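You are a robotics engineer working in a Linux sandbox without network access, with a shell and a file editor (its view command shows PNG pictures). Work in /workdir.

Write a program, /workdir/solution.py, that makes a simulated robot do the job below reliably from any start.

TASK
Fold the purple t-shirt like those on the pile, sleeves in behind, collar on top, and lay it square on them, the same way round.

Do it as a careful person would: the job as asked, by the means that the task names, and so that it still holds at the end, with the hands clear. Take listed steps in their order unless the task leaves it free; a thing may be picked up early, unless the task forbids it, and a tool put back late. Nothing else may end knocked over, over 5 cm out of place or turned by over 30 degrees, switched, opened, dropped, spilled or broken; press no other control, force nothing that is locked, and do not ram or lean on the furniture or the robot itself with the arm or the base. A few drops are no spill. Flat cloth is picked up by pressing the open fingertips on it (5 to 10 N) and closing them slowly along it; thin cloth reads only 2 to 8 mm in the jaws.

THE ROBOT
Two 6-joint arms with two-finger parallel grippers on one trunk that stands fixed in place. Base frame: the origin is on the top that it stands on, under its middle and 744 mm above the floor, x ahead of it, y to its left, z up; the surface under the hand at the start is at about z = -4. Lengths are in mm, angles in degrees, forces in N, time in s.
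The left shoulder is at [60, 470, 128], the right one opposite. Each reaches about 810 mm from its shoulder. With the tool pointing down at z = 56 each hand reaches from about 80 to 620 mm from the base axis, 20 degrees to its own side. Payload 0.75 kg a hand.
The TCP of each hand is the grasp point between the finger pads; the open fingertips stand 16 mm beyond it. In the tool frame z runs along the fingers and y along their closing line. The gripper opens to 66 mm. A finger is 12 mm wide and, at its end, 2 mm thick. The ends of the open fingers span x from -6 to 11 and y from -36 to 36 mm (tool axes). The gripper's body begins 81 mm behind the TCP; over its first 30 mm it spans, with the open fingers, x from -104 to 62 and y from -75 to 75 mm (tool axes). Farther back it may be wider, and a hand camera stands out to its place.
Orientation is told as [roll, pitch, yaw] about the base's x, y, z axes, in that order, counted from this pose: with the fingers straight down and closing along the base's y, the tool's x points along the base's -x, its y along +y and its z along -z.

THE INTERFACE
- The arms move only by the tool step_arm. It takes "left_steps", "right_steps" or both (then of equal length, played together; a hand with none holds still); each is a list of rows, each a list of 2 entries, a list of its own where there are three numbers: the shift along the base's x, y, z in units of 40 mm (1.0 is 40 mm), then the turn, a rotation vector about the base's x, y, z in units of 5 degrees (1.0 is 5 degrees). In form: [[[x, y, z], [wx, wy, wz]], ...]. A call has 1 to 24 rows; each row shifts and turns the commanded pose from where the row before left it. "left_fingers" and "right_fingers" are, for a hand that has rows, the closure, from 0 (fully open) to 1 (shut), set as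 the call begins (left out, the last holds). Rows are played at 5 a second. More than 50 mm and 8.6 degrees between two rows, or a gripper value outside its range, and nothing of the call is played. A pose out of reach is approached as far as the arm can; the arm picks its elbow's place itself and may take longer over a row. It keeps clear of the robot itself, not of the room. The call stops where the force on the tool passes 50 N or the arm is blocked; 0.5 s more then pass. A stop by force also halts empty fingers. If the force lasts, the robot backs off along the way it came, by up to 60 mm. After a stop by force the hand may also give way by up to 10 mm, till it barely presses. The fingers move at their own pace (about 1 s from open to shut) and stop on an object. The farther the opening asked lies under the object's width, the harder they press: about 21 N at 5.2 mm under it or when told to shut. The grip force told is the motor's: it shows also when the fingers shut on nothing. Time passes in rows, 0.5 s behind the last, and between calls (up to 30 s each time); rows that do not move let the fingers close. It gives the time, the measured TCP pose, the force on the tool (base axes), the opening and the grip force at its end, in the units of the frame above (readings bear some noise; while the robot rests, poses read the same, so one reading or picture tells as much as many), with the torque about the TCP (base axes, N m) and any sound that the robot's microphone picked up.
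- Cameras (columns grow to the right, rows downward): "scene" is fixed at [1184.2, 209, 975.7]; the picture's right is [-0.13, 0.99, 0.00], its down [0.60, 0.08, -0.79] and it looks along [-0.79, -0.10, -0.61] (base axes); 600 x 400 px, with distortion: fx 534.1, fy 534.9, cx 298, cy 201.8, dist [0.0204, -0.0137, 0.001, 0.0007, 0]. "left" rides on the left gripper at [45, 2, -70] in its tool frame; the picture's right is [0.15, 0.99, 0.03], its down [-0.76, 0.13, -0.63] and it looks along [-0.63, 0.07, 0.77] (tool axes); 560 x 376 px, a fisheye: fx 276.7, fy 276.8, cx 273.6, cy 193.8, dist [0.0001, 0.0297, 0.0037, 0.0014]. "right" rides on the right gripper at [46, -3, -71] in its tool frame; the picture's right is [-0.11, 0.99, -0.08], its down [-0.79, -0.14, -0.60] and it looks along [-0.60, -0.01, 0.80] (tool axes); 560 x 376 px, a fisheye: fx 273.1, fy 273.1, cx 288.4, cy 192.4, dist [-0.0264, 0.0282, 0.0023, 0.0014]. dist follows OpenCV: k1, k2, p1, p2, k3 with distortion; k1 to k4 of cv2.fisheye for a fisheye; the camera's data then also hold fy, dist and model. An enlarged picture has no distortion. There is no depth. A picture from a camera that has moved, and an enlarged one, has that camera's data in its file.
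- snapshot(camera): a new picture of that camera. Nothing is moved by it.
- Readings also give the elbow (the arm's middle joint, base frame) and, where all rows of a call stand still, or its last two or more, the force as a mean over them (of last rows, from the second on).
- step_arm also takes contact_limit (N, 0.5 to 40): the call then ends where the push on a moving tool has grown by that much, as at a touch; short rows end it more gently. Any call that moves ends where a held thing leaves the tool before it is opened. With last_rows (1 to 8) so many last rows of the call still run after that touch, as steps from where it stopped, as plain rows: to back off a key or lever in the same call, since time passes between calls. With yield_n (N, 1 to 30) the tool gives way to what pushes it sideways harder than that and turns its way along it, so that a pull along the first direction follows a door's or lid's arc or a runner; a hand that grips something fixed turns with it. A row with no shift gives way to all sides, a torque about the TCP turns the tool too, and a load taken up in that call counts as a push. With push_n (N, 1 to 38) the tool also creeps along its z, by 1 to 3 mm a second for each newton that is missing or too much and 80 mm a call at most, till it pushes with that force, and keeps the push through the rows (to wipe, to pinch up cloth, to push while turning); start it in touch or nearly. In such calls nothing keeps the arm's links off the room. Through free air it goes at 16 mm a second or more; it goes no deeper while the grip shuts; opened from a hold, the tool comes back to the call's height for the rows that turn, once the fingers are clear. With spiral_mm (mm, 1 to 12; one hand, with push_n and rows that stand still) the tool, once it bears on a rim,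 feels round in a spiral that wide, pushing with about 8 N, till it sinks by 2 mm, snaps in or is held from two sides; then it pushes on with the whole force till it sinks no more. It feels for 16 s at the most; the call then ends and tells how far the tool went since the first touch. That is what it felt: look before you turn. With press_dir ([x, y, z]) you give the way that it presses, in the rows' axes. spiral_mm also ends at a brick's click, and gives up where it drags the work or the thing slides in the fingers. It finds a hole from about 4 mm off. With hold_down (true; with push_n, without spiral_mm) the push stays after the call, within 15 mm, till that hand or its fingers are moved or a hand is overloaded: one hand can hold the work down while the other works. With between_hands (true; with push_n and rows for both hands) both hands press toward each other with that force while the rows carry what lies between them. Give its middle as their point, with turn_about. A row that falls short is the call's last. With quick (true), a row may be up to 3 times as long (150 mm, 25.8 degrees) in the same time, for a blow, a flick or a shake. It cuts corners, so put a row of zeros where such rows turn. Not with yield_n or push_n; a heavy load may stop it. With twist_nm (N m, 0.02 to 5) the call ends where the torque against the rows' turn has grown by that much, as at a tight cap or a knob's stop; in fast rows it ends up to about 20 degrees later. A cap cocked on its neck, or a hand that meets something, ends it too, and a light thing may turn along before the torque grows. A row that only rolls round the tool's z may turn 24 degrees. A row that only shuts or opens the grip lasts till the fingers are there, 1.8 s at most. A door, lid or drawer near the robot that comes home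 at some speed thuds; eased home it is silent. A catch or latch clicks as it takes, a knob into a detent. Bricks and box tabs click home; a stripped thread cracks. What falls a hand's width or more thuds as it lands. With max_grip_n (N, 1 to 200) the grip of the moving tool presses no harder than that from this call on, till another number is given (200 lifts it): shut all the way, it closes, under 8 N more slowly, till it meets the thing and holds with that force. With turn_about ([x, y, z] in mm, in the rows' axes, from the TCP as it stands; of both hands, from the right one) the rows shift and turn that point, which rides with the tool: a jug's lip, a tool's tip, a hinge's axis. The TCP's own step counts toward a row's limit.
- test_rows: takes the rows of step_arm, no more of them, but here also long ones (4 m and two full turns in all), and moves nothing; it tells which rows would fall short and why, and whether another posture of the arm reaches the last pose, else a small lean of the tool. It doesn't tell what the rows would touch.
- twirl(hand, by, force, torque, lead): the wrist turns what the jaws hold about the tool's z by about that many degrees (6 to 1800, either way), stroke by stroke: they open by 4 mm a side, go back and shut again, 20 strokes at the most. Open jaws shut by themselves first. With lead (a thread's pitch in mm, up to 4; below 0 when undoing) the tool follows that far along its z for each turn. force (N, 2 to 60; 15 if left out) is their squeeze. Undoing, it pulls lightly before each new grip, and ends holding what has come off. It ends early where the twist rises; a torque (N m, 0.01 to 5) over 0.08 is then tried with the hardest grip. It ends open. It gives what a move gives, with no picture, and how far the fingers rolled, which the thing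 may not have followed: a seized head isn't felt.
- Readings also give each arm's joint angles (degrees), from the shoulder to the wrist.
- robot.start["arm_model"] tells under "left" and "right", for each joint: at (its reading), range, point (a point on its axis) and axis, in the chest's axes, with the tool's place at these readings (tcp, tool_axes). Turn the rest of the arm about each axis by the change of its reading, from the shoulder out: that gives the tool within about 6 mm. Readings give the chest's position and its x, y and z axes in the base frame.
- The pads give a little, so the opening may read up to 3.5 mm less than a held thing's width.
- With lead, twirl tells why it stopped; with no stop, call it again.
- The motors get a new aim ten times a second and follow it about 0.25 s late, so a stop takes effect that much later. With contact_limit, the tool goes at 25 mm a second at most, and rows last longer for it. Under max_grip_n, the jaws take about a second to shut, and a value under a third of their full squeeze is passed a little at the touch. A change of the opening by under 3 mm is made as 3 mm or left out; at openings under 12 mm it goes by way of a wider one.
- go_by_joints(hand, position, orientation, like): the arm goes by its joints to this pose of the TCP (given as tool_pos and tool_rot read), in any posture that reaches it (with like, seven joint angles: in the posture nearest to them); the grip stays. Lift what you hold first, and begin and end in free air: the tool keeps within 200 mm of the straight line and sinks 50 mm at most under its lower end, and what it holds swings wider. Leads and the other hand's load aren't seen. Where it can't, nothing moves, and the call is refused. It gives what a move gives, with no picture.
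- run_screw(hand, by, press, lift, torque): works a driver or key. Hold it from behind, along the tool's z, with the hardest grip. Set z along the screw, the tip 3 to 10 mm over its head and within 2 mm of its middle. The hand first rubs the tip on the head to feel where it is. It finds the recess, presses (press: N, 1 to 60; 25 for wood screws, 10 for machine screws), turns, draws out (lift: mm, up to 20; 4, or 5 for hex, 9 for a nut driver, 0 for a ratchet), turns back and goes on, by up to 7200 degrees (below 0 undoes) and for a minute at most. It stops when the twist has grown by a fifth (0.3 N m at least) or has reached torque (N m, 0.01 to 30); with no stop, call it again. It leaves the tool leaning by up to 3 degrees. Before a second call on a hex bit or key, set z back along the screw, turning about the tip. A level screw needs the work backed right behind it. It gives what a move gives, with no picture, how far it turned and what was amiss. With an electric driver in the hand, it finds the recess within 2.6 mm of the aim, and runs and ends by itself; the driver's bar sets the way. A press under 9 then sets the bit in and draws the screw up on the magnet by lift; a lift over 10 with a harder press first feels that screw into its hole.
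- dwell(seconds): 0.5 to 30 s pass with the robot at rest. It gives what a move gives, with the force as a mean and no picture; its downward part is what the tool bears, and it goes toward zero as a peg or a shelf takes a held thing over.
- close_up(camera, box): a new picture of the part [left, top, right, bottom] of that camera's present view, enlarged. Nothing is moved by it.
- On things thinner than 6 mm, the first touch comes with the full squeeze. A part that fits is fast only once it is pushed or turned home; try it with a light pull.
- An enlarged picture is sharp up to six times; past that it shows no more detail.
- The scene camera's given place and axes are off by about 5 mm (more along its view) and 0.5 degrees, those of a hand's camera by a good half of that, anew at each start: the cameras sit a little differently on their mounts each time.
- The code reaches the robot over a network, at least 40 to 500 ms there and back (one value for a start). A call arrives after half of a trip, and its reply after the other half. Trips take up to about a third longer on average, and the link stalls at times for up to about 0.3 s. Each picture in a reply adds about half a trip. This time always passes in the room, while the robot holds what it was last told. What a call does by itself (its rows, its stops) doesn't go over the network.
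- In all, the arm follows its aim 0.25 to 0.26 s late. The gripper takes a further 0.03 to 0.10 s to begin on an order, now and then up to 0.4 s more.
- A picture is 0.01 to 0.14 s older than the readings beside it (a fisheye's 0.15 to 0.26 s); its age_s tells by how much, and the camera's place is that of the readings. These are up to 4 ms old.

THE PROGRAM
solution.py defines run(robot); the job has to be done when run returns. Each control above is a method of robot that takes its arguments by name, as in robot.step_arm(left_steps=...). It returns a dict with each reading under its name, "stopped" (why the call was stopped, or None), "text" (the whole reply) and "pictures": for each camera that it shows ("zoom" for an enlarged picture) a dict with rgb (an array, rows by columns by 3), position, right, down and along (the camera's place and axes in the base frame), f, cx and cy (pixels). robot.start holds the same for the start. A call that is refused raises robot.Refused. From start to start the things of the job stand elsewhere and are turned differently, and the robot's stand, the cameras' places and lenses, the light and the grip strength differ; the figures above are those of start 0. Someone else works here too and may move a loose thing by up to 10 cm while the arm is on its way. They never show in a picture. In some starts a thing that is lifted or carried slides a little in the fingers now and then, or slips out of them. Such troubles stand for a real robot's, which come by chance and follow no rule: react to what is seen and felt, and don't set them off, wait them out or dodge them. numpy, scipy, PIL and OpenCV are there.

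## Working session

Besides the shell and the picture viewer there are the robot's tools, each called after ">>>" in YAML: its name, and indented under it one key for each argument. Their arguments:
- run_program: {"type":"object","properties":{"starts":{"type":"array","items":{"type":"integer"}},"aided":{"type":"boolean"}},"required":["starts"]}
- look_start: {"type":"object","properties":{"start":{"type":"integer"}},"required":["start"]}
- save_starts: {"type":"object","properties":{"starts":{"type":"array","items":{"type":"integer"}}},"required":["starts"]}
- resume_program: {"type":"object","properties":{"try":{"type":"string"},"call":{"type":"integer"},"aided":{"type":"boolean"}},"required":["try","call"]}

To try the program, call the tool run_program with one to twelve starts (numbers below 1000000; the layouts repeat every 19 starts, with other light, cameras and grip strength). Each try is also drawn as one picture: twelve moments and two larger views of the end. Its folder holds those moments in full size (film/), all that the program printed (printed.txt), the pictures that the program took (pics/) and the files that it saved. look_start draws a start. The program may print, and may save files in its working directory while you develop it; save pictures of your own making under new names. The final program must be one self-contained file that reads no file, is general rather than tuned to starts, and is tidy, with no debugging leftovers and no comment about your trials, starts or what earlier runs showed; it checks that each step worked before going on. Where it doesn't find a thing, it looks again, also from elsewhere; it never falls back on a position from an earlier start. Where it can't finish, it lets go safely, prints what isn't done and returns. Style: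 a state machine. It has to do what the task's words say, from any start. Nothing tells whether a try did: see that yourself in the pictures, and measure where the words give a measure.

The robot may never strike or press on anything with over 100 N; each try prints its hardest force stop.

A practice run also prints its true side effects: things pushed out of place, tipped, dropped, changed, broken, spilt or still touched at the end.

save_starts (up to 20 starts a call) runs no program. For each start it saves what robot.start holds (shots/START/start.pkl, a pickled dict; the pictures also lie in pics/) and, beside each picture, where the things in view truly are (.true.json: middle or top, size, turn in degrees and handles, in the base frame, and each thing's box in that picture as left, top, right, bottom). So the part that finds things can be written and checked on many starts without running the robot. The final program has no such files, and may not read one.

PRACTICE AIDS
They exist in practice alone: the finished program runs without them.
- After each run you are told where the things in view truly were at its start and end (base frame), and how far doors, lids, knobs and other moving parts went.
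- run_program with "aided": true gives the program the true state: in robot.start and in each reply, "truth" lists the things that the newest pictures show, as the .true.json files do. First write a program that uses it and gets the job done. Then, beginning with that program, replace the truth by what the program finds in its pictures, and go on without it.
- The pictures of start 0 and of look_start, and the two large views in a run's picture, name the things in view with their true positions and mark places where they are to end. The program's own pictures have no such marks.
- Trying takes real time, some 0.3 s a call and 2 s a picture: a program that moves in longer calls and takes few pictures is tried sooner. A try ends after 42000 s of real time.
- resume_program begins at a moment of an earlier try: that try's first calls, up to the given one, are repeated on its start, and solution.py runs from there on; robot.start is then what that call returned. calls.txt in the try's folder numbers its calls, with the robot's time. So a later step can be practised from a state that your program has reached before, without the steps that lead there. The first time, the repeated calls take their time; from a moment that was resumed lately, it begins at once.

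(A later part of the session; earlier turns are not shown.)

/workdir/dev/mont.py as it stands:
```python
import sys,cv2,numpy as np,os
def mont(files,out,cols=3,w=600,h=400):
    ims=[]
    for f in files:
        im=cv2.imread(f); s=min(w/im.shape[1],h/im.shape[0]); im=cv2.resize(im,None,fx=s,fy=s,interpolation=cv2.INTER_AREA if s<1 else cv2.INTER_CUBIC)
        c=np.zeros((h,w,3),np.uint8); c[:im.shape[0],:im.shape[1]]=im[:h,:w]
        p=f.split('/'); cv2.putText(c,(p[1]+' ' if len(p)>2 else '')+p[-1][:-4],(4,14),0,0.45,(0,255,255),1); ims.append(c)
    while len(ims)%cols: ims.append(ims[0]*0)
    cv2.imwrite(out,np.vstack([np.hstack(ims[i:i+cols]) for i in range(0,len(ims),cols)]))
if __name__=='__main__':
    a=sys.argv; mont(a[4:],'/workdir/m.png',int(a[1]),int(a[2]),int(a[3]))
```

```bash
cd /workdir && cat runs/007_start12/log.txt | cut -c1-250; python3 dev/mont.py 4 450 302 $(ls runs/007_start12/pics/*_right.png | tail -11) $(ls runs/007_start7/pics/*_right.png | tail -2|head -1)
```

```text
trouble 0.0
#1 _run_code<_run_module_as_main w1 t1.4 L [302, 244, 316] F[-5, 3, -5] g66.0/0 R [299, -239, 315] F[-3, -3, -2] g66.0/0 
[42.7, -3.4, 0.0, 77.1, 0.5, 105.9, -26.2] [ 0.7  6.  -0.2  0.9 -0.1 -0.7]
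trouble 0.0
#4 _run_code<_run_module_as_main w3 t2.9 L [202, 188, 187] F[2, -5, 2] g66.0/0 R [203, -185, 184] F[1, 4, 1] g66.0/0 
[62.9, -6.8, 0.0, 105.7, 0.6, 82.3, -31.5] [ 2.3  0.7  0.9  0.8 -1.   0.8]
trouble 0.0
#7 _run_code<_run_module_as_main w5 t4.8 L [321, 174, 167] F[-4, 4, -1] g66.0/0 R [320, -172, 164] F[-3, -2, 0] g66.0/0 
[48.2, 0.9, 0.0, 101.4, 0.8, 67.0, -102.0] [-5.   3.4  1.   0.1 -1.5  0.5]
trouble 0.0
#10 _run_code<_run_module_as_main w7 t6.7 L [335, 201, 187] F[-5, 5, -3] g66.0/0 R [334, -201, 184] F[-4, -3, -2] g66.0/0 
[44.1, 6.1, 0.0, 90.3, 0.5, 84.9, -160.4] [-3.1 -0.1  0.7  0.6 -1.4  0.6]
trouble 0.0
#13 _run_code<_run_module_as_main w8 t8.5 L [412, 173, 412] F[-5, 5, -8] g66.0/0 R [411, -178, 410] F[-4, -4, -5] g66.0/0 
[39.9, 13.2, 0.0, 39.8, 0.5, 98.6, -140.2] [ 0.5 -1.8 -1.7 -0.2 -1.6  0.6]
trouble 0.0
#16 _run_code<_run_module_as_main w10 t9.9 L [302, 191, 487] F[3, -3, 6] g66.0/0 R [298, -196, 485] F[2, 3, 6] g66.0/0 
[48.6, -2.4, 0.0, 45.7, 0.8, 100.8, -155.5] [10.5 -6.7 -4.8  0.5 -1.7  1.4]
trouble 148.5579625364246
#19 _run_code<_run_module_as_main w12 t11.5 L [183, 268, 597] F[1, 0, -5] g66.0/0 R [185, -275, 592] F[1, 1, -5] g66.0/0 
[57.7, -19.0, 0.0, 41.0, 1.1, 102.2, -156.7] [ 6.5 -8.9 -0.3 -0.1 -1.4  1.8]
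trouble 126.7261306793859
#23 _run_code<_run_module_as_main w14 t12.9 L [219, 299, 603] F[0, 0, 2] g66.0/0 R [223, -301, 595] F[0, 0, -3] g66.0/0 
[47.2, -18.8, 0.0, 39.6, -0.2, 102.2, -158.8] [-5.2 -0.7  6.6 -0.8 -1.5 -0.1]
trouble 0.0
#27 _run_code<_run_module_as_main w16 t15.1 L [327, 225, 323] F[1, -1, 2] g66.0/0 R [327, -227, 318] F[-1, 1, 1] g66.0/0 
[42.0, 3.4, 0.0, 67.5, 0.9, 108.6, -108.3] [-0.7 -4.2  6.6 -0.6 -0.2 -1. ]
trouble 0.0
#30 _run_code<_run_module_as_main w18 t16.8 L [248, 134, 151] F[1, -2, 2] g66.0/0 R [246, -135, 148] F[1, 1, 2] g66.0/0 
[60.2, 0.6, 0.0, 104.6, 1.1, 65.4, -70.3] [ 0.6  3.7  5.4 -0.1 -1.1  0. ]
trouble 0.0
#33 _run_code<_run_module_as_main w20 t18.6 L [303, 236, 313] F[-3, 4, -3] g66.0/0 R [300, -235, 305] F[-1, -1, -2] g66.0/0 
[43.6, -2.3, 0.0, 76.3, 0.5, 105.7, -26.9] [ 1.7 -1.4 -2.8 -0.6 -0.1 -0.7]
```

View /workdir/m.png

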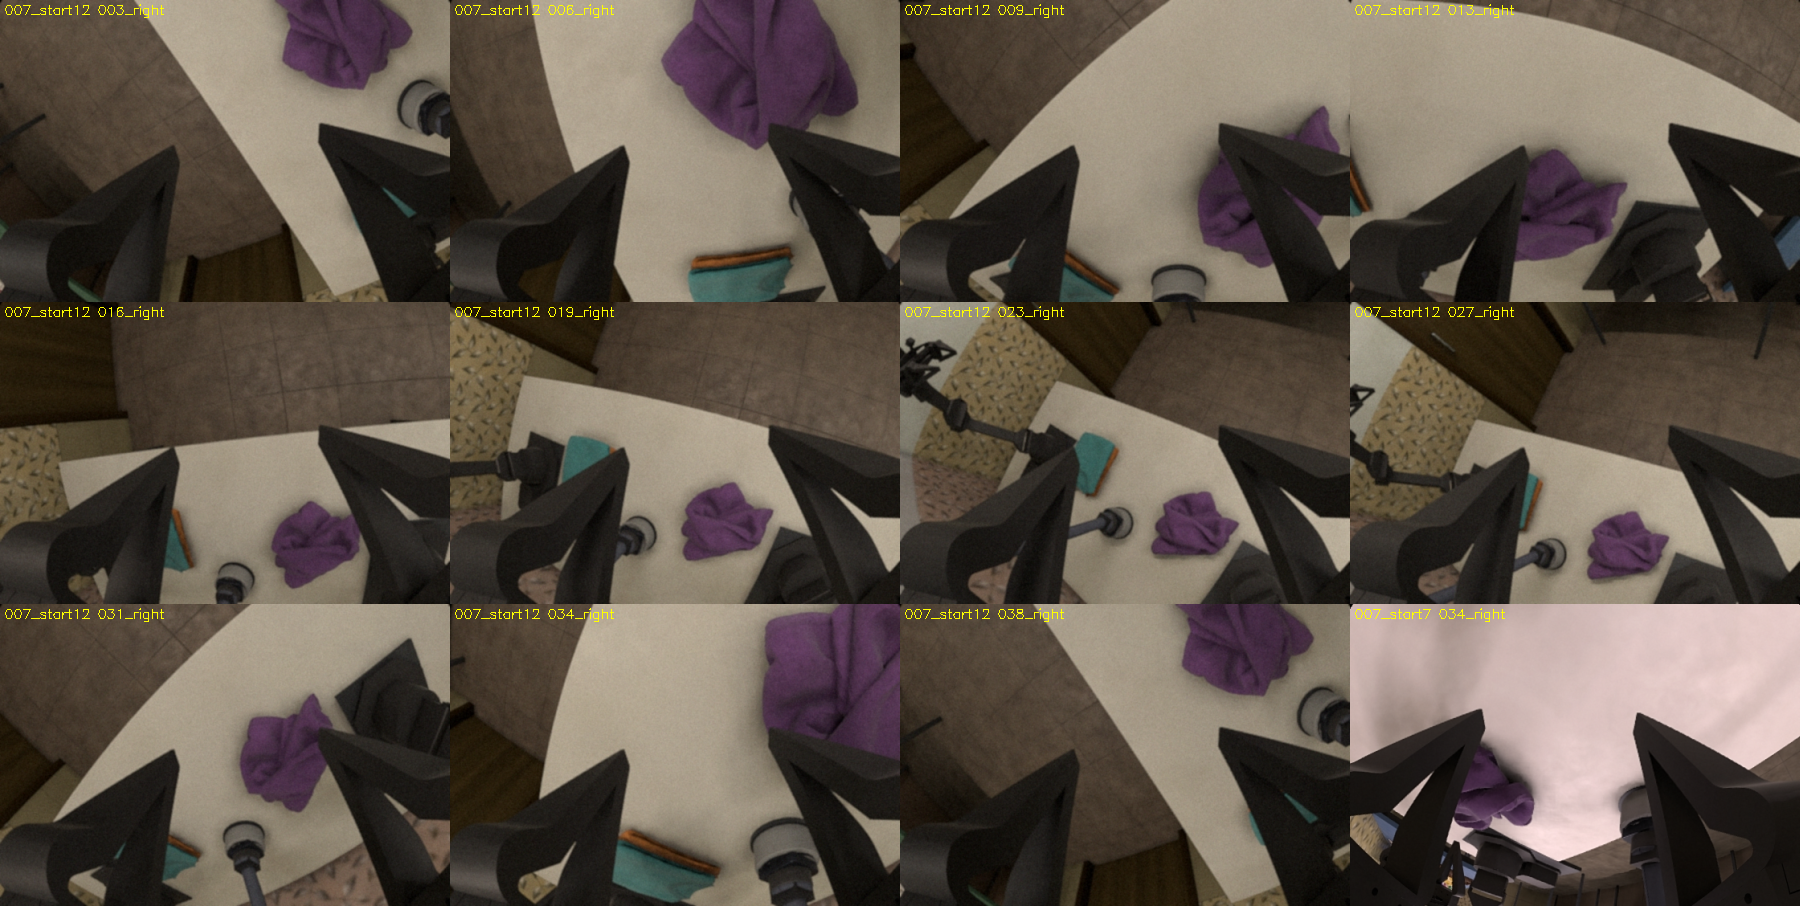

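```bash
cd /workdir; ls; ls src dev runs | head -120; cat src/a_geometry.py
```

```text
dev
m.png
m1.png
m2.png
pics
runs
shots
solution.py
src
start0
dev:
cal1.py
dbg.py
e1.py
e2.py
e3.py
e4.py
geo.py
grips.py
lib0.py
lib1.py
load.py
mont.py
tab.py
v1.py
v2.py

runs:
002_start0
004_start0
004_start12
004_start18
004_start6
005_start0
005_start11
005_start14
005_start15
005_start16
005_start17
005_start18
005_start21
005_start3
005_start4
005_start6
005_start7
006_start0
006_start13
006_start18
006_start19
006_start20
006_start23
006_start25
006_start37
006_start4
006_start6
006_start7
006_start9
007_start1
007_start12
007_start15
007_start19
007_start2
007_start5
007_start7
007_start8

src:
a_geometry.py
b_arms.py
import itertools

import cv2
import numpy as np
from scipy import ndimage
from scipy.optimize import minimize
from scipy.spatial import cKDTree
from scipy.spatial.transform import Rotation

HANDS = ("left", "right")
SIDE = {"left": 1.0, "right": -1.0}
UP = np.array([0.0, 0.0, 1.0])


class Setback(Exception):
    """A step did not work out; the state machine lets go and looks again."""


class GiveUp(Exception):
    """The job cannot be finished."""


# ---------------------------------------------------------------- geometry

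def norm(v):
    return np.linalg.norm(v, axis=-1)


def unit(v):
    v = np.asarray(v, float)
    return v / np.maximum(norm(v), 1e-9)[..., None]


def heading(angle):
    a = np.radians(angle)
    return np.stack([np.cos(a), np.sin(a)], -1)


def bearing(v):
    v = np.asarray(v, float)
    return np.degrees(np.arctan2(v[..., 1], v[..., 0]))


def wrap(angle, period=360.0):
    return (angle + period / 2) % period - period / 2


def left_of(v):
    v = np.asarray(v, float)
    return np.stack([-v[..., 1], v[..., 0]], -1)


def at_height(xy, z):
    xy = np.asarray(xy, float)[..., :2]
    return np.concatenate([xy, np.broadcast_to(z, xy.shape[:-1])[..., None]], -1)


def rotation(vector):
    return Rotation.from_rotvec(vector, degrees=True).as_matrix()


def turn_between(first, second):
    return Rotation.from_matrix(second @ np.swapaxes(first, -1, -2)).as_rotvec(degrees=True)


class Frame:
    """A place and a direction on the table. For a shirt, the first axis runs toward the collar."""

    def __init__(self, origin, angle):
        self.origin = np.array(origin[:2], float)
        self.angle = float(wrap(angle))
        self.along = heading(angle)
        self.across = left_of(self.along)

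    def to_table(self, points):
        return self.origin + np.asarray(points, float) @ np.array([self.along, self.across])

    def to_local(self, points):
        return (np.asarray(points, float) - self.origin) @ np.array([self.along, self.across]).T
```

```bash
cd /workdir; cat src/b_arms.py; cat dev/dbg.py; cat dev/load.py; cat dev/e4.py
```

```text
# -------------------------------------------------------------------- arms
# A pose is [x, y, z, yaw, lean x, lean y]: the point between the fingertips, the hand's turn
# about the vertical, and the way and the angle by which the fingers lean from straight down.

UPPER_ARM, FOREARM, HAND, FINGERTIP = 306.0, 300.0, 200.0, np.array([2.5, 0.0, 16.0])
FULL_OPENING = 66.0
FINGERS_DOWN = np.diag([-1.0, 1.0, -1.0])
POLE_FOOT_RADIUS, POLE_FOOT_HEIGHT, POLE_RADIUS = 54.0, 90.0, 18.0
ARM_FOOT_RADIUS, ARM_FOOT_HEIGHT = 80.0, 150.0
# Balls that cover a hand: x, y, z in the tool frame, and radius.
HAND_BALLS = np.array([
    [2, 20, 4, 14], [2, -20, 4, 14], [2, 30, -40, 24], [2, -30, -40, 24], [0, 48, -102, 32],
    [0, -48, -102, 32], [45, 0, -80, 22], [-72, 0, -108, 38], [-10, 0, -150, 45],
    [0, 0, -200, 45]], float)
LEANS = np.vstack([[0.0, 0.0]] + [size * heading(np.arange(0, 360, 360 / count)) for size, count in
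                                  ((8, 8), (16, 12), (24, 16), (32, 18), (40, 20), (48, 24),
                                   (56, 24), (64, 24), (74, 24), (86, 24))])


def tool_of(pose):
    """TCP and tool axes for one pose or many."""
    pose = np.asarray(pose, float)
    axes = (rotation(at_height(-left_of(pose[..., 4:6]), 0.0))
            @ rotation(pose[..., 3:4] * UP) @ FINGERS_DOWN)
    return pose[..., :3] - axes @ FINGERTIP, axes


class Arm:
    """One arm's geometry, and the model of how its true pose differs from its readings."""

    # Spreads of six joint offsets, two sags, and the camera's turn and shift on its bracket.
    ERROR_SPREAD = np.array([0.7, 0.7, 1.0, 3.0, 2.0, 3.0, 0.4, 0.4] + [0.3] * 3 + [2.0] * 3)

    def __init__(self, name, start):
        self.name = name
        self.shoulder = np.add(start["arm_model"][name]["point"][1], start["chest position"])
        self.errors = np.zeros(len(self.ERROR_SPREAD))
        self.pose = np.zeros(6)
        self.take_over(start)

    def read_tool(self, reading):
        turned = Rotation.from_euler("xyz", reading[self.name + "_tool_rot"], degrees=True)
        return np.array(reading[self.name + "_tool_pos"], float), turned.as_matrix() @ FINGERS_DOWN

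    def true_pose(self, reading):
        tcp, axes = self.corrected(*self.read_tool(reading), 1.0)
        lean = unit(axes[:2, 2]) * np.degrees(np.arccos(np.clip(-axes[2, 2], -1, 1)))
        yaw = bearing((rotation(at_height(left_of(lean), 0.0)) @ axes)[:2, 1]) - 90
        outward = bearing(tcp - HAND * axes[:, 2] - self.shoulder)
        return np.r_[tcp + axes @ FINGERTIP, outward + wrap(yaw - outward), lean]

    def take_over(self, reading):
        """Go on from where the arm is read to be."""
        self.commanded = self.read_tool(reading)
        self.pose = self.true_pose(reading)

    def elbow_and_wrist(self, tcp, axes):
        wrist = tcp - HAND * axes[..., 2]
        span = wrist - self.shoulder
        length = norm(span)
        cosine = (length ** 2 + UPPER_ARM ** 2 - FOREARM ** 2) / (2 * length * UPPER_ARM)
        rise = np.arcsin(span[..., 2] / length) + np.arccos(np.clip(cosine, -1, 1))
        upper = at_height(unit(span[..., :2]) * np.cos(rise)[..., None], np.sin(rise))
        return self.shoulder + UPPER_ARM * upper, wrist

    def error_basis(self, tcp, axes, point):
        """Turn (degrees) and shift (mm) at a point of the hand for a unit of each error."""
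        elbow, wrist = self.elbow_and_wrist(tcp, axes)
        hinge = unit(np.cross(UP, wrist - self.shoulder))
        forearm = unit(wrist - elbow)
        load = (wrist + tcp) / 2
        joints = [(UP, self.shoulder), (hinge, self.shoulder), (hinge, elbow), (forearm, wrist),
                  (unit(np.cross(forearm, axes[:, 2])), wrist), (axes[:, 2], wrist),
                  (hinge * norm((load - self.shoulder)[:2]) / 500, self.shoulder),
                  (hinge * norm((load - elbow)[:2]) / 300, elbow)]
        turns = [axis for axis, _ in joints] + list(axes.T) + [np.zeros(3)] * 3
        shifts = [np.radians(np.cross(axis, point - pivot)) for axis, pivot in joints]
        return np.array(turns).T, np.array(shifts + [np.zeros(3)] * 3 + list(axes.T)).T

    def corrected(self, tcp, axes, sign):
        """From a reading to the true tool (sign 1), or from the true tool to a command (-1)."""
        turns, shifts = self.error_basis(tcp, axes, tcp)
        errors = sign * self.errors[:8]
        return tcp + shifts[:, :8] @ errors, rotation(turns[:, :8] @ errors) @ axes

    def balls(self, poses):
        """Middles and radii of balls that cover the hand and the forearm."""
        tcp, axes = tool_of(poses)
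        elbow, wrist = self.elbow_and_wrist(tcp, axes)
        hand = tcp[:, None] + np.einsum("nij,bj->nbi", axes, HAND_BALLS[:, :3])
        forearm = wrist[:, None] + np.linspace(0.17, 1, 6)[:, None] * (elbow - wrist)[:, None]
        return np.concatenate([hand, forearm], 1), np.r_[HAND_BALLS[:, 3], [38.0] * 6]

    def strain(self, poses):
        """How far poses pass the joints' limits or come too near the pole, the feet or the table."""
        tcp, axes = tool_of(poses)
        elbow, wrist = self.elbow_and_wrist(tcp, axes)
        span, forearm, fingers = wrist - self.shoulder, unit(wrist - elbow), axes[..., 2]
        bend = np.degrees(np.arccos(np.clip((forearm * fingers).sum(-1), -1, 1)))
        hinge = unit(np.cross(forearm, fingers))
        twist = np.degrees(np.arccos(np.clip((hinge * unit(np.cross(UP, span))).sum(-1), -1, 1)))
        roll = np.degrees(np.arctan2(-(hinge * axes[..., 0]).sum(-1), (hinge * axes[..., 1]).sum(-1)))
        rough = poses[:, 3] - bearing(span)
        roll = rough + wrap(roll - rough)
        middles, radii = self.balls(poses)
        lowest = middles[..., 2] - radii
        pole = np.where(lowest < POLE_FOOT_HEIGHT, POLE_FOOT_RADIUS, POLE_RADIUS)
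        foot = np.where(lowest < ARM_FOOT_HEIGHT, ARM_FOOT_RADIUS, -radii)
        excess = [norm(span) - 588, 175 - norm(span), 130 - norm(span[:, :2]), bend - 120, 14 - bend,
                  twist - 95, abs(roll) - 166,
                  (pole + radii + 12 - norm(middles[..., :2])).max(-1),
                  (foot + radii - norm((middles - self.shoulder)[..., :2])).max(-1),
                  (12 - lowest[:, 4:]).max(-1)]
        return np.maximum(excess, 0).sum(0)


class Hands:
    """Plans and plays the motions of both arms, in true coordinates."""

    def __init__(self, robot):
        self.robot = robot
        self.reading = robot.start
        self.arms = {hand: Arm(hand, robot.start) for hand in HANDS}

    def pose(self, hand):
        return self.arms[hand].pose.copy()

    def tip(self, hand):
        return self.arms[hand].true_pose(self.reading)[:3]

    def force(self, hand):
        return np.array(self.reading[hand + "_wrist_force"], float)

    def gap(self, hand):
        return self.reading[hand + "_finger_gap"]

    def crowding(self, left_poses, right_poses):
        """By how much each left pose comes too near each right one."""
        left, radii = self.arms["left"].balls(left_poses)
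        right, _ = self.arms["right"].balls(right_poses)
        apart = norm(left[:, None, :, None] - right[None, :, None]) - radii[:, None] - radii
        return np.maximum(18 - apart.min((2, 3)), 0)

    def choose(self, options):
        """The cheapest poses that go together, from {hand: (poses, costs)}; and their cost."""
        short = {}
        for hand in HANDS:
            poses, costs = options.get(hand, (self.pose(hand)[None], np.zeros(1)))
            if hand in options:
                costs = costs + 30 * self.arms[hand].strain(poses)
            order = np.argsort(costs)[:36]
            short[hand] = poses[order], costs[order]
        for count in (1, 36):
            (left, left_cost), (right, right_cost) = ((p[:count], c[:count]) for p, c in short.values())
            crowding = self.crowding(left, right)
            if not crowding[0, 0]:
                break
        total = left_cost[:, None] + right_cost + 30 * crowding
        i, j = np.unravel_index(total.argmin(), total.shape)
        chosen = {"left": left[i], "right": right[j]}
        return {hand: chosen[hand] for hand in options}, total[i, j]

    def trouble(self, poses):
        """Zero if the arms can take these poses together."""
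        both = [poses.get(hand, self.pose(hand))[None] for hand in HANDS]
        return self.crowding(*both)[0, 0] + sum(
            self.arms[hand].strain(pose[None])[0] for hand, pose in poses.items())

    def route(self, stops, before=None):
        """Poses for stops given as {hand: [x, y, z, yaw]}, leaning as little as the reach allows."""
        last = dict(before or {hand: self.pose(hand) for hand in HANDS})
        route = []
        for stop in stops:
            options = {}
            for hand, place in stop.items():
                leans = np.vstack([LEANS, last[hand][4:]])
                poses = np.hstack([np.tile(place[:4], (len(leans), 1)), leans])
                options[hand] = poses, norm(leans) + 0.7 * norm(leans - last[hand][4:])
            route.append(self.choose(options)[0])
            last.update(route[-1])
        return route

    def move(self, route, pace=45.0, opening=None, rest=0, **options):
        """Go through poses at `pace` mm a row (one value, or one a leg), then stand for `rest` rows."""
        paces = np.broadcast_to(pace, len(route))
        quick = bool(paces.max() > 48)
        rows = {hand: [] for hand in route[0]}
        for poses, stride in zip(route, paces):
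            self.add_rows(rows, poses, stride, 18.0 if quick else 7.5)
        for hand in rows:
            rows[hand] += [[[0.0] * 3] * 2] * rest
            if opening is not None:
                options[hand + "_fingers"] = 1 - opening / FULL_OPENING
        if quick:
            options["quick"] = True
        for first in range(0, len(next(iter(rows.values()))), 24):
            steps = {hand + "_steps": rows[hand][first:first + 24] for hand in rows}
            self.reading = self.robot.step_arm(**steps, **options)
            if self.reading["stopped"]:
                break
        astray = False
        for hand in rows:
            arm = self.arms[hand]
            tcp, axes = arm.read_tool(self.reading)
            if (self.reading["stopped"] or norm(tcp - arm.commanded[0]) > 32
                    or norm(turn_between(axes, arm.commanded[1])) > 7):
                arm.take_over(self.reading)
                astray = True
        if astray:
            raise Setback(self.reading["stopped"] or "an arm fell short of its pose")

    def add_rows(self, rows, poses, stride, swing):
        count = 1
        for hand, pose in poses.items():
            tcp, _ = self.arms[hand].corrected(*tool_of(pose), -1.0)
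            count = max(count, norm(tcp - self.arms[hand].commanded[0]) / stride,
                        norm((pose - self.pose(hand))[3:]) / swing)
        for hand, pose in poses.items():
            arm = self.arms[hand]
            for between in np.linspace(arm.pose, pose, int(np.ceil(count)) + 1)[1:]:
                tcp, axes = arm.corrected(*tool_of(between), -1.0)
                rows[hand].append([((tcp - arm.commanded[0]) / 40).tolist(),
                                   (turn_between(arm.commanded[1], axes) / 5).tolist()])
                arm.commanded = tcp, axes
            arm.pose = np.array(pose, float)

    def go(self, stops, **options):
        self.move(self.route(stops), **options)

    def shift(self, shifts, **options):
        self.move([{hand: self.pose(hand) + np.r_[by, 0, 0, 0] for hand, by in shifts.items()}],
                  **options)

    def set_fingers(self, hands, opening):
        self.shift({hand: np.zeros(3) for hand in hands}, opening=opening)


# ---- development aids
import os, time, pickle, builtins, inspect
np.set_printoptions(suppress=True,precision=1,linewidth=200)
_LOG=open('log.txt','w') if '/runs/' in os.getcwd() else None
def log(*a): builtins.print(*a,file=_LOG,flush=True)
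def start_no(): return int(os.getcwd().split('start')[-1].split('_')[0])
class Spy:
    def __init__(s,robot): s._r=robot; s.start=robot.start; s.Refused=robot.Refused; s.n=0; s.t0=time.time(); s.last=robot.start; s.truth=robot.start.get('truth'); s.k=0; s.tag=''
    def shirt(s):
        for t in s.truth or []:
            if 'purple' in t['name']: return t
    def __getattr__(s,name):
        f=getattr(s._r,name)
        def g(**kw):
            r=f(**kw); s.n+=1
            if r.get('truth'): s.truth=r['truth']
            who='<'.join(x.function for x in inspect.stack(0)[1:7] if x.function not in('move','go','shift','<module>','run','main'))
            if 'time' in r and name not in('snapshot','close_up','test_rows'):
                s.last=r
                extra=[l for l in r['text'].split('\n') if not l.startswith(('time','left_','right_','chest')) and 'joints allow' not in l]
                log('#%d %s w%.0f t%.1f %s'%(s.n,who,time.time()-s.t0,r['time'],' '.join('%s %s F%s g%s/%.0f'%(h[0].upper(),np.round(r[h+'_tool_pos']).astype(int).tolist(),np.round(r[h+'_wrist_force']).astype(int).tolist(),r[h+'_finger_gap'],r[h+'_grasp_force']) for h in HANDS if h+'_steps' in kw)),('EXTRA '+str(extra)) if extra else '')
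            elif name in('snapshot','close_up'):
                pic=dict(next(iter(r['pictures'].values()))); pic.pop('rgb'); pic.update(cam=kw['camera'],zoom=name=='close_up',n=s.n,who=who,tag=s.tag,truth=r.get('truth'),read={k:v for k,v in s.last.items() if k not in('pictures','text','truth')})
                pic['file']=max((x for x in os.listdir('pics') if x.endswith('.png')),key=lambda x:int(x.split('_')[0]))
                with open('shots.pkl','ab') as o: pickle.dump(pic,o)
            else: log('#%d %s %s'%(s.n,name,r['text'][:300]))
            return r
        return g
import sys,pickle,glob,os
sys.path.insert(0,'/workdir/dev')
exec(''.join(open(f).read() for f in sorted(glob.glob('/workdir/src/*.py'))))
np.set_printoptions(suppress=True,precision=1,linewidth=200)
def shots(d):
    S=[]
    with open(d+'/shots.pkl','rb') as f:
        while True:
            try: s=pickle.load(f)
            except EOFError: break
            s['rgb']=cv2.imread(d+'/pics/'+s['file'])[...,::-1].copy(); S.append(s)
    return S
def grid(ims,cols,out='/workdir/m.png'):
    ims=list(ims)
    while len(ims)%cols: ims.append(ims[0]*0)
    cv2.imwrite(out,np.vstack([np.hstack(ims[r:r+cols]) for r in range(0,len(ims),cols)]))
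def run(robot):
    robot=Spy(robot); H=Hands(robot)
    pickle.dump({k:v for k,v in robot.start.items()},open('start.pkl','wb'))
    L=[(300,240,300,70,0),(200,190,170,95,0),(330,170,150,150,12),(340,200,170,205,0),(420,170,400,180,30),(300,190,480,205,38),(185,265,590,215,58),(235,290,590,205,58),(330,230,300,150,0),(250,130,130,130,10),(300,240,300,70,0)]
    for x,y,z,yaw,lean in L:
        P={h:np.r_[x,y*SIDE[h],z,-yaw*SIDE[h],unit(np.array([x,y*SIDE[h]])-H.arms[h].shoulder[:2])*lean] for h in HANDS}
        log('trouble',H.trouble(P))
        try: H.move([P],pace=90,opening=66)
        except Setback as e: log('SETBACK',e)
        log(H.reading['left_joint angles'],H.arms['left'].true_pose(H.reading)-P['left'])
        for h in HANDS: robot.snapshot(camera=h)
        if z>550: robot.snapshot(camera='scene')
```

```bash
cd /workdir; cat dev/cal1.py; cat dev/geo.py; cat dev/e3.py; cat dev/mont.py; cat shots/2/pics/000_scene.true.json
```

```text
import sys;sys.path.insert(0,'dev')
from geo import *;import pickle
from scipy.spatial.transform import Rotation as Rot
from scipy.optimize import least_squares
np.set_printoptions(suppress=True,precision=1,linewidth=200)
def turn(v): return Rot.from_rotvec(np.asarray(v,float),degrees=True).as_matrix()
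def sample(img,uv):
    uv=np.asarray(uv,np.float32);sh=uv.shape[:-1];uv=uv.reshape(sh[0],-1,2)
    o=cv2.remap(img,uv[...,0],uv[...,1],cv2.INTER_LINEAR,borderValue=np.nan); return o.reshape(sh+img.shape[2:])
def tableness(cam):
    X,Y=np.meshgrid(np.arange(0,380,10.),np.arange(-650,650,10.))
    im=cv2.GaussianBlur(cam['rgb'].astype(np.float32),(0,0),.7)
    c=sample(im,project(cam,np.stack([X,Y,X*0],-1))).reshape(-1,3);c=c[np.isfinite(c).all(1)]
    b=c.min(1);w=np.median(c[b>=.8*np.percentile(b,90)],0)
    return (im/w).min(2)
def edges():
    P=[];N=[]
    for s in(1,-1):
        for x in np.arange(-145,160,10.): P+=[(x,s*365,0),(x,s*575,0)];N+=[(0,-s,0),(0,s,0)]
        for y in np.arange(375,570,10.): P+=[(165,s*y,0)];N+=[(1,0,0)]
    for a in np.radians(np.arange(0,360,10)): n=np.array([np.cos(a),np.sin(a),0]);P.append(n*55);N.append(n)
    return np.array(P,float),np.array(N,float)
def moved(cam,x):
    R=turn(x[:3]);c=dict(cam);c['position']=cam['position']+x[3:6]
    for k in('right','down','along'):c[k]=R@cam[k]
    return c
def match(cam,T,P,N,rng):
    uv=project(cam,P);t=project(cam,P+np.cross(N,[0,0,1]))-uv;t/=np.linalg.norm(t,axis=1)[:,None];n=np.stack([-t[:,1],t[:,0]],1)
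    n*=np.sign(((project(cam,P+N)-uv)*n).sum(1))[:,None]
    s=np.arange(-rng-2,rng+2.1,.5);pr=sample(T,uv[:,None]+s[None,:,None]*n[:,None])
    st=np.nan_to_num(np.where(pr[:,8:]>.5,pr[:,8:]-pr[:,:-8]+pr[:,6:-2]-pr[:,2:-6],0))/2
    j=(st*(1-.3*(s[4:-4]/rng)**2)).argmax(1);ok=(st.max(1)>.2)&(j>0)&(j<st.shape[1]-1)
    ring=np.hypot(P[:,0],P[:,1])<70;v=cam['position']-P;v[:,2]=0
    ok&=~ring|((v*N).sum(1)>.1*np.linalg.norm(v,axis=1))
    return ok,uv+s[4:-4][j][:,None]*n,n
def tedges(tp,z):
    u=np.array([np.cos(np.radians(tp[0])),np.sin(np.radians(tp[0])),0]);v=np.array([-u[1],u[0],0]);P=[];N=[]
    for y in np.arange(-600,600,20.): P+=[u*tp[1]+v*y,u*tp[2]+v*y];N+=[-u,u]
    return np.array(P)+[0,0,z],np.array(N)
if __name__=='__main__':
    S=pickle.load(open(sys.argv[1]+'/shots.pkl','rb'));zt=S[0]['truth'][0]['neck'][2]-1
    tp=np.array(eval(sys.argv[2]),float)
    V=[S[1]]+[s for s in S if s['cam']!='scene' and s['position'][2]>200]
    T=[tableness(s) for s in V]
    for h in('left','right'):
        m=np.max([tableness(s) for s in S if s['cam']==h],0)<.6; m=cv2.dilate(m.astype(np.uint8),np.ones((7,7)))>0
        for s,t in zip(V,T):
            if s['cam']==h:t[m]=np.nan
    P0,N0=edges();X=np.zeros((len(V),6))
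    def model(tp): a,b=tedges(tp,zt);return np.vstack([P0,a]),np.vstack([N0,b])
    for rng in(20,14,10,6,4,3):
        P,N=model(tp);M=[match(moved(s,x),t,P,N,rng) for s,x,t in zip(V,X,T)]
        def res(i,x,P): ok,uv,n=M[i];return ((project(moved(V[i],x),P[ok])-uv[ok])*n[ok]).sum(1)
        M[0][0][len(P0):]=False
        W=[1/np.sqrt(1+(res(i,X[i],P)/(rng/4))**2) for i in range(len(V))]
        def f(z):
            P,_=model(z[:3]);Z=z[3:].reshape(-1,6)
            return np.concatenate([res(i,Z[i],P)*W[i]*.5 for i in range(len(V))]+[(Z/[3,3,3,6,6,6]).ravel()])
        z=least_squares(f,np.r_[tp,X.ravel()],max_nfev=3,method='lm' if 0 else 'trf',x_scale='jac').x;tp=z[:3];X=z[3:].reshape(-1,6)
    print(tp);P,N=model(tp)
    for i,s in enumerate(V):
        h=s['cam'];r=res(i,X[i],P)
        if h=='scene':print(h,X[i],len(r),np.median(abs(r)).round(2));continue
        q=np.array(s['read'][h+'_joint angles']);az=q[0]*(1 if h=='right' else -1);R=turn([0,0,-az])
        d=X[i,3:]+np.cross(np.radians(X[i,:3]),np.array(s['read'][h+'_tool_pos'])-s['position'])
        print(h[0],q[[0,1,3,4,5,6]].round(0),'rot',R@X[i,:3],'tcp',R@d,len(r),np.median(abs(r)).round(2))
import numpy as np, cv2
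def project(cam,P):
    P=np.asarray(P,float)-np.asarray(cam['position'])
    x=P@np.asarray(cam['right']);y=P@np.asarray(cam['down']);z=P@np.asarray(cam['along'])
    m=cam.get('model');k=cam.get('dist')
    if m=='fisheye':
        r=np.hypot(x,y);t=np.arctan2(r,z);t2=t*t
        s=t*(1+t2*(k[0]+t2*(k[1]+t2*(k[2]+t2*k[3]))))/np.maximum(r,1e-9)
        u,v=x*s,y*s
    else:
        z=np.where(z>1,z,1e-3)
        u,v=x/z,y/z
        if k is not None:
            r2=np.minimum(u*u+v*v,1.5);s=1+r2*(k[0]+r2*(k[1]+r2*k[4]))
            u,v=u*s+2*k[2]*u*v+k[3]*(r2+2*u*u),v*s+k[2]*(r2+2*v*v)+2*k[3]*u*v
    return np.stack([u*cam['f']+cam['cx'],v*cam.get('fy',cam['f'])+cam['cy']],-1)
def topview(cam,z=0,x=(-300,800),y=(-800,800),res=2):
    X,Y=np.meshgrid(np.arange(x[1],x[0],-res),np.arange(y[1],y[0],-res),indexing='ij')
    uv=project(cam,np.stack([X,Y,X*0+z],-1)).astype(np.float32)
    return cv2.remap(cam['rgb'],uv[...,0],uv[...,1],cv2.INTER_LINEAR)
def run(robot):
    b=Bot(robot); n=start_no(); idx=STARTS.index(n); mode='ABCD'[idx%4]; var=idx//4
    t=b.truth(); c=np.array(t['centre']); u=np.array(t['neck'])-c; u[2]=0; u/=np.linalg.norm(u); v=np.array([-u[1],u[0],0]); zt=t['neck'][2]-1
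    near,far=('right','left') if c[1]<0 else ('left','right'); sd=SIDE[near]
    Y={}
    def both(x,y,z,D): return {h:((x,y+SIDE[h]*D/2,z),least_tilt(h,(x,y+SIDE[h]*D/2,z),Y[h])) for h in HANDS}
    def path(*L): return {h:[both(*l)[h] for l in L] for h in HANDS}
    def grab(P,dirs):
        for h in P: Y[h]=near_yaw(h,P[h],dirs[h])
        G={h:(P[h],least_tilt(h,np.r_[P[h][:2],110],Y[h])) for h in P}
        pinch(b,G,zt,mode=mode)
    def stretch(D):
        while D<480:
            b.go(both(380,sd*50,500,D),tag='stretch')
            if b.r['right_wrist_force'][1]-b.r['left_wrist_force'][1]>10: break
            D+=20
        b.shot('scene')
        return b.pose('left')[0][1]-b.pose('right')[0][1]-8
    tip=c+u*112+v*32; lobe=c-u*72-v*72
    b.go({h:((300,SIDE[h]*230+sd*40,300),attitude(-SIDE[h]*60)) for h in HANDS})
    grab({near:tip,far:lobe},{near:azim(tip-c),far:azim(lobe-c)})
    b.go(path((280,sd*120,200,230),(380,sd*50,500,240)))
    D=stretch(260)
    b.go(path((560,sd*50,430,D),(380,sd*70,260,D),(130,sd*70,40,D)),step=[45,35,35])
    b.go({h:(None,None) for h in HANDS},fingers={h:.3 for h in HANDS})
    b.go(both(160,sd*70,150,D))
    survey(b,sd)
    t=b.truth(); A,B=[np.array(p) for p in sorted(t['own_corners'][:2],key=lambda p:-p[1])]; c=np.array(t['centre'])
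    P={h:p+unit(azim(c-p))*18 for h,p in zip(HANDS,(A,B))}
    grab(P,{h:azim(c-P[h]) for h in HANDS})
    D=min(np.linalg.norm(A-B)-20,240)
    b.go(path((380,sd*60,200,D),(380,sd*50,500,230)))
    D=stretch(250)
    if var==0:
        b.go(path((580,sd*50,420,D),(400,sd*70,270,D),(110,sd*70,35,D)),step=[45,30,30])
    if var==1:
        b.go(both(200,sd*60,450,D),hold=2)
        b.go(path((490,sd*60,400,D),(330,sd*60,160,D)),step=150,dstep=25,quick=True,tag='fling'); b.shot('scene')
        b.go(path((110,sd*70,35,D)),step=30)
    if var==2:
        b.go(both(170,sd*60,450,D),hold=2)
        b.go(path((540,sd*60,330,D),(250,sd*60,90,D)),step=140,dstep=25,quick=True,tag='fling'); b.shot('scene')
        b.go(path((110,sd*70,35,D)),step=30)
    b.go({h:(None,None) for h in HANDS},fingers={h:.3 for h in HANDS})
    b.go(both(130,sd*70,150,D+20))
    survey(b,sd)
STARTS=[0,4,6,18,9,19,20,23,25,37,13,7]
import sys,cv2,numpy as np,os
def mont(files,out,cols=3,w=600,h=400):
    ims=[]
    for f in files:
        im=cv2.imread(f); s=min(w/im.shape[1],h/im.shape[0]); im=cv2.resize(im,None,fx=s,fy=s,interpolation=cv2.INTER_AREA if s<1 else cv2.INTER_CUBIC)
        c=np.zeros((h,w,3),np.uint8); c[:im.shape[0],:im.shape[1]]=im[:h,:w]
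        p=f.split('/'); cv2.putText(c,(p[1]+' ' if len(p)>2 else '')+p[-1][:-4],(4,14),0,0.45,(0,255,255),1); ims.append(c)
    while len(ims)%cols: ims.append(ims[0]*0)
    cv2.imwrite(out,np.vstack([np.hstack(ims[i:i+cols]) for i in range(0,len(ims),cols)]))
if __name__=='__main__':
    a=sys.argv; mont(a[4:],'/workdir/m.png',int(a[1]),int(a[2]),int(a[3]))
{"time_s": 0.0, "things": [{"name": "purple t-shirt", "centre": [217.0, -180.0, 21.0], "corners": [[333.0, -199.0, 1.0], [268.0, -93.0, 27.0], [106.0, -104.0, 3.0], [200.0, -293.0, 3.0]], "top_z": 69.0, "own_corners": [[199.0, -176.0, -3.0], [241.0, -228.0, -3.0], [268.0, -261.0, 1.0], [141.0, -117.0, -3.0]], "lies_open": 0.24, "neck": [234.0, -294.0, -3.0], "box": [263, 279, 412, 380]}, {"name": "folded t-shirt", "centre": [170.0, 257.0, 27.0], "size": [189.0, 229.0, 21.0], "yaw": 96.0, "tilt": 0, "foot_top_z": [17.0, 37.0], "box": [84, 189, 207, 288]}, {"name": "folded t-shirt", "centre": [161.0, 254.0, 6.0], "size": [189.0, 229.0, 21.0], "yaw": 93.0, "tilt": 0, "foot_top_z": [-7.0, 18.0], "box": [88, 222, 210, 298]}]}
```

View /workdir/start0/pics/000_scene.png

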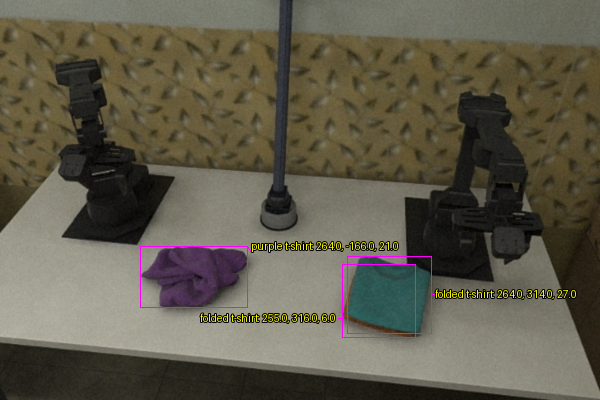

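```bash
cd /workdir; ls runs/006_start0 runs/006_start0/pics runs/006_start0/film; tail -12 runs/006_start0/calls.txt | cut -c1-200; python dev/mont.py 3 560 376 $(for s in 0 4 6 18; do ls runs/006_start$s/pics/*.png | tail -3; done)
```

```text
runs/006_start0:
calls.txt
film
film.png
log.txt
pics
printed.txt
shots.pkl
solution.py

runs/006_start0/film:
00_0s.png
01_6s.png
02_19s.png
03_22s.png
04_27s.png
05_33s.png
06_40s.png
07_48s.png
08_49s.png
09_55s.png
10_62s.png
11_65s.png

runs/006_start0/pics:
000_left.json
000_left.png
000_right.json
000_right.png
000_scene.json
000_scene.png
013_scene.json
013_scene.png
020_scene.json
020_scene.png
021_left.json
021_left.png
022_right.json
022_right.png
032_scene.json
032_scene.png
040_scene.json
040_scene.png
041_left.json
041_left.png
042_right.json
042_right.png
23 48.0 s step_arm
24 49.0 s step_arm
25 49.4 s snapshot
26 55.1 s step_arm
27 56.4 s step_arm
28 58.0 s step_arm
29 59.4 s step_arm
30 61.8 s step_arm
31 62.1 s snapshot
32 62.5 s snapshot
33 62.9 s snapshot
34 65.0 s step_arm
```

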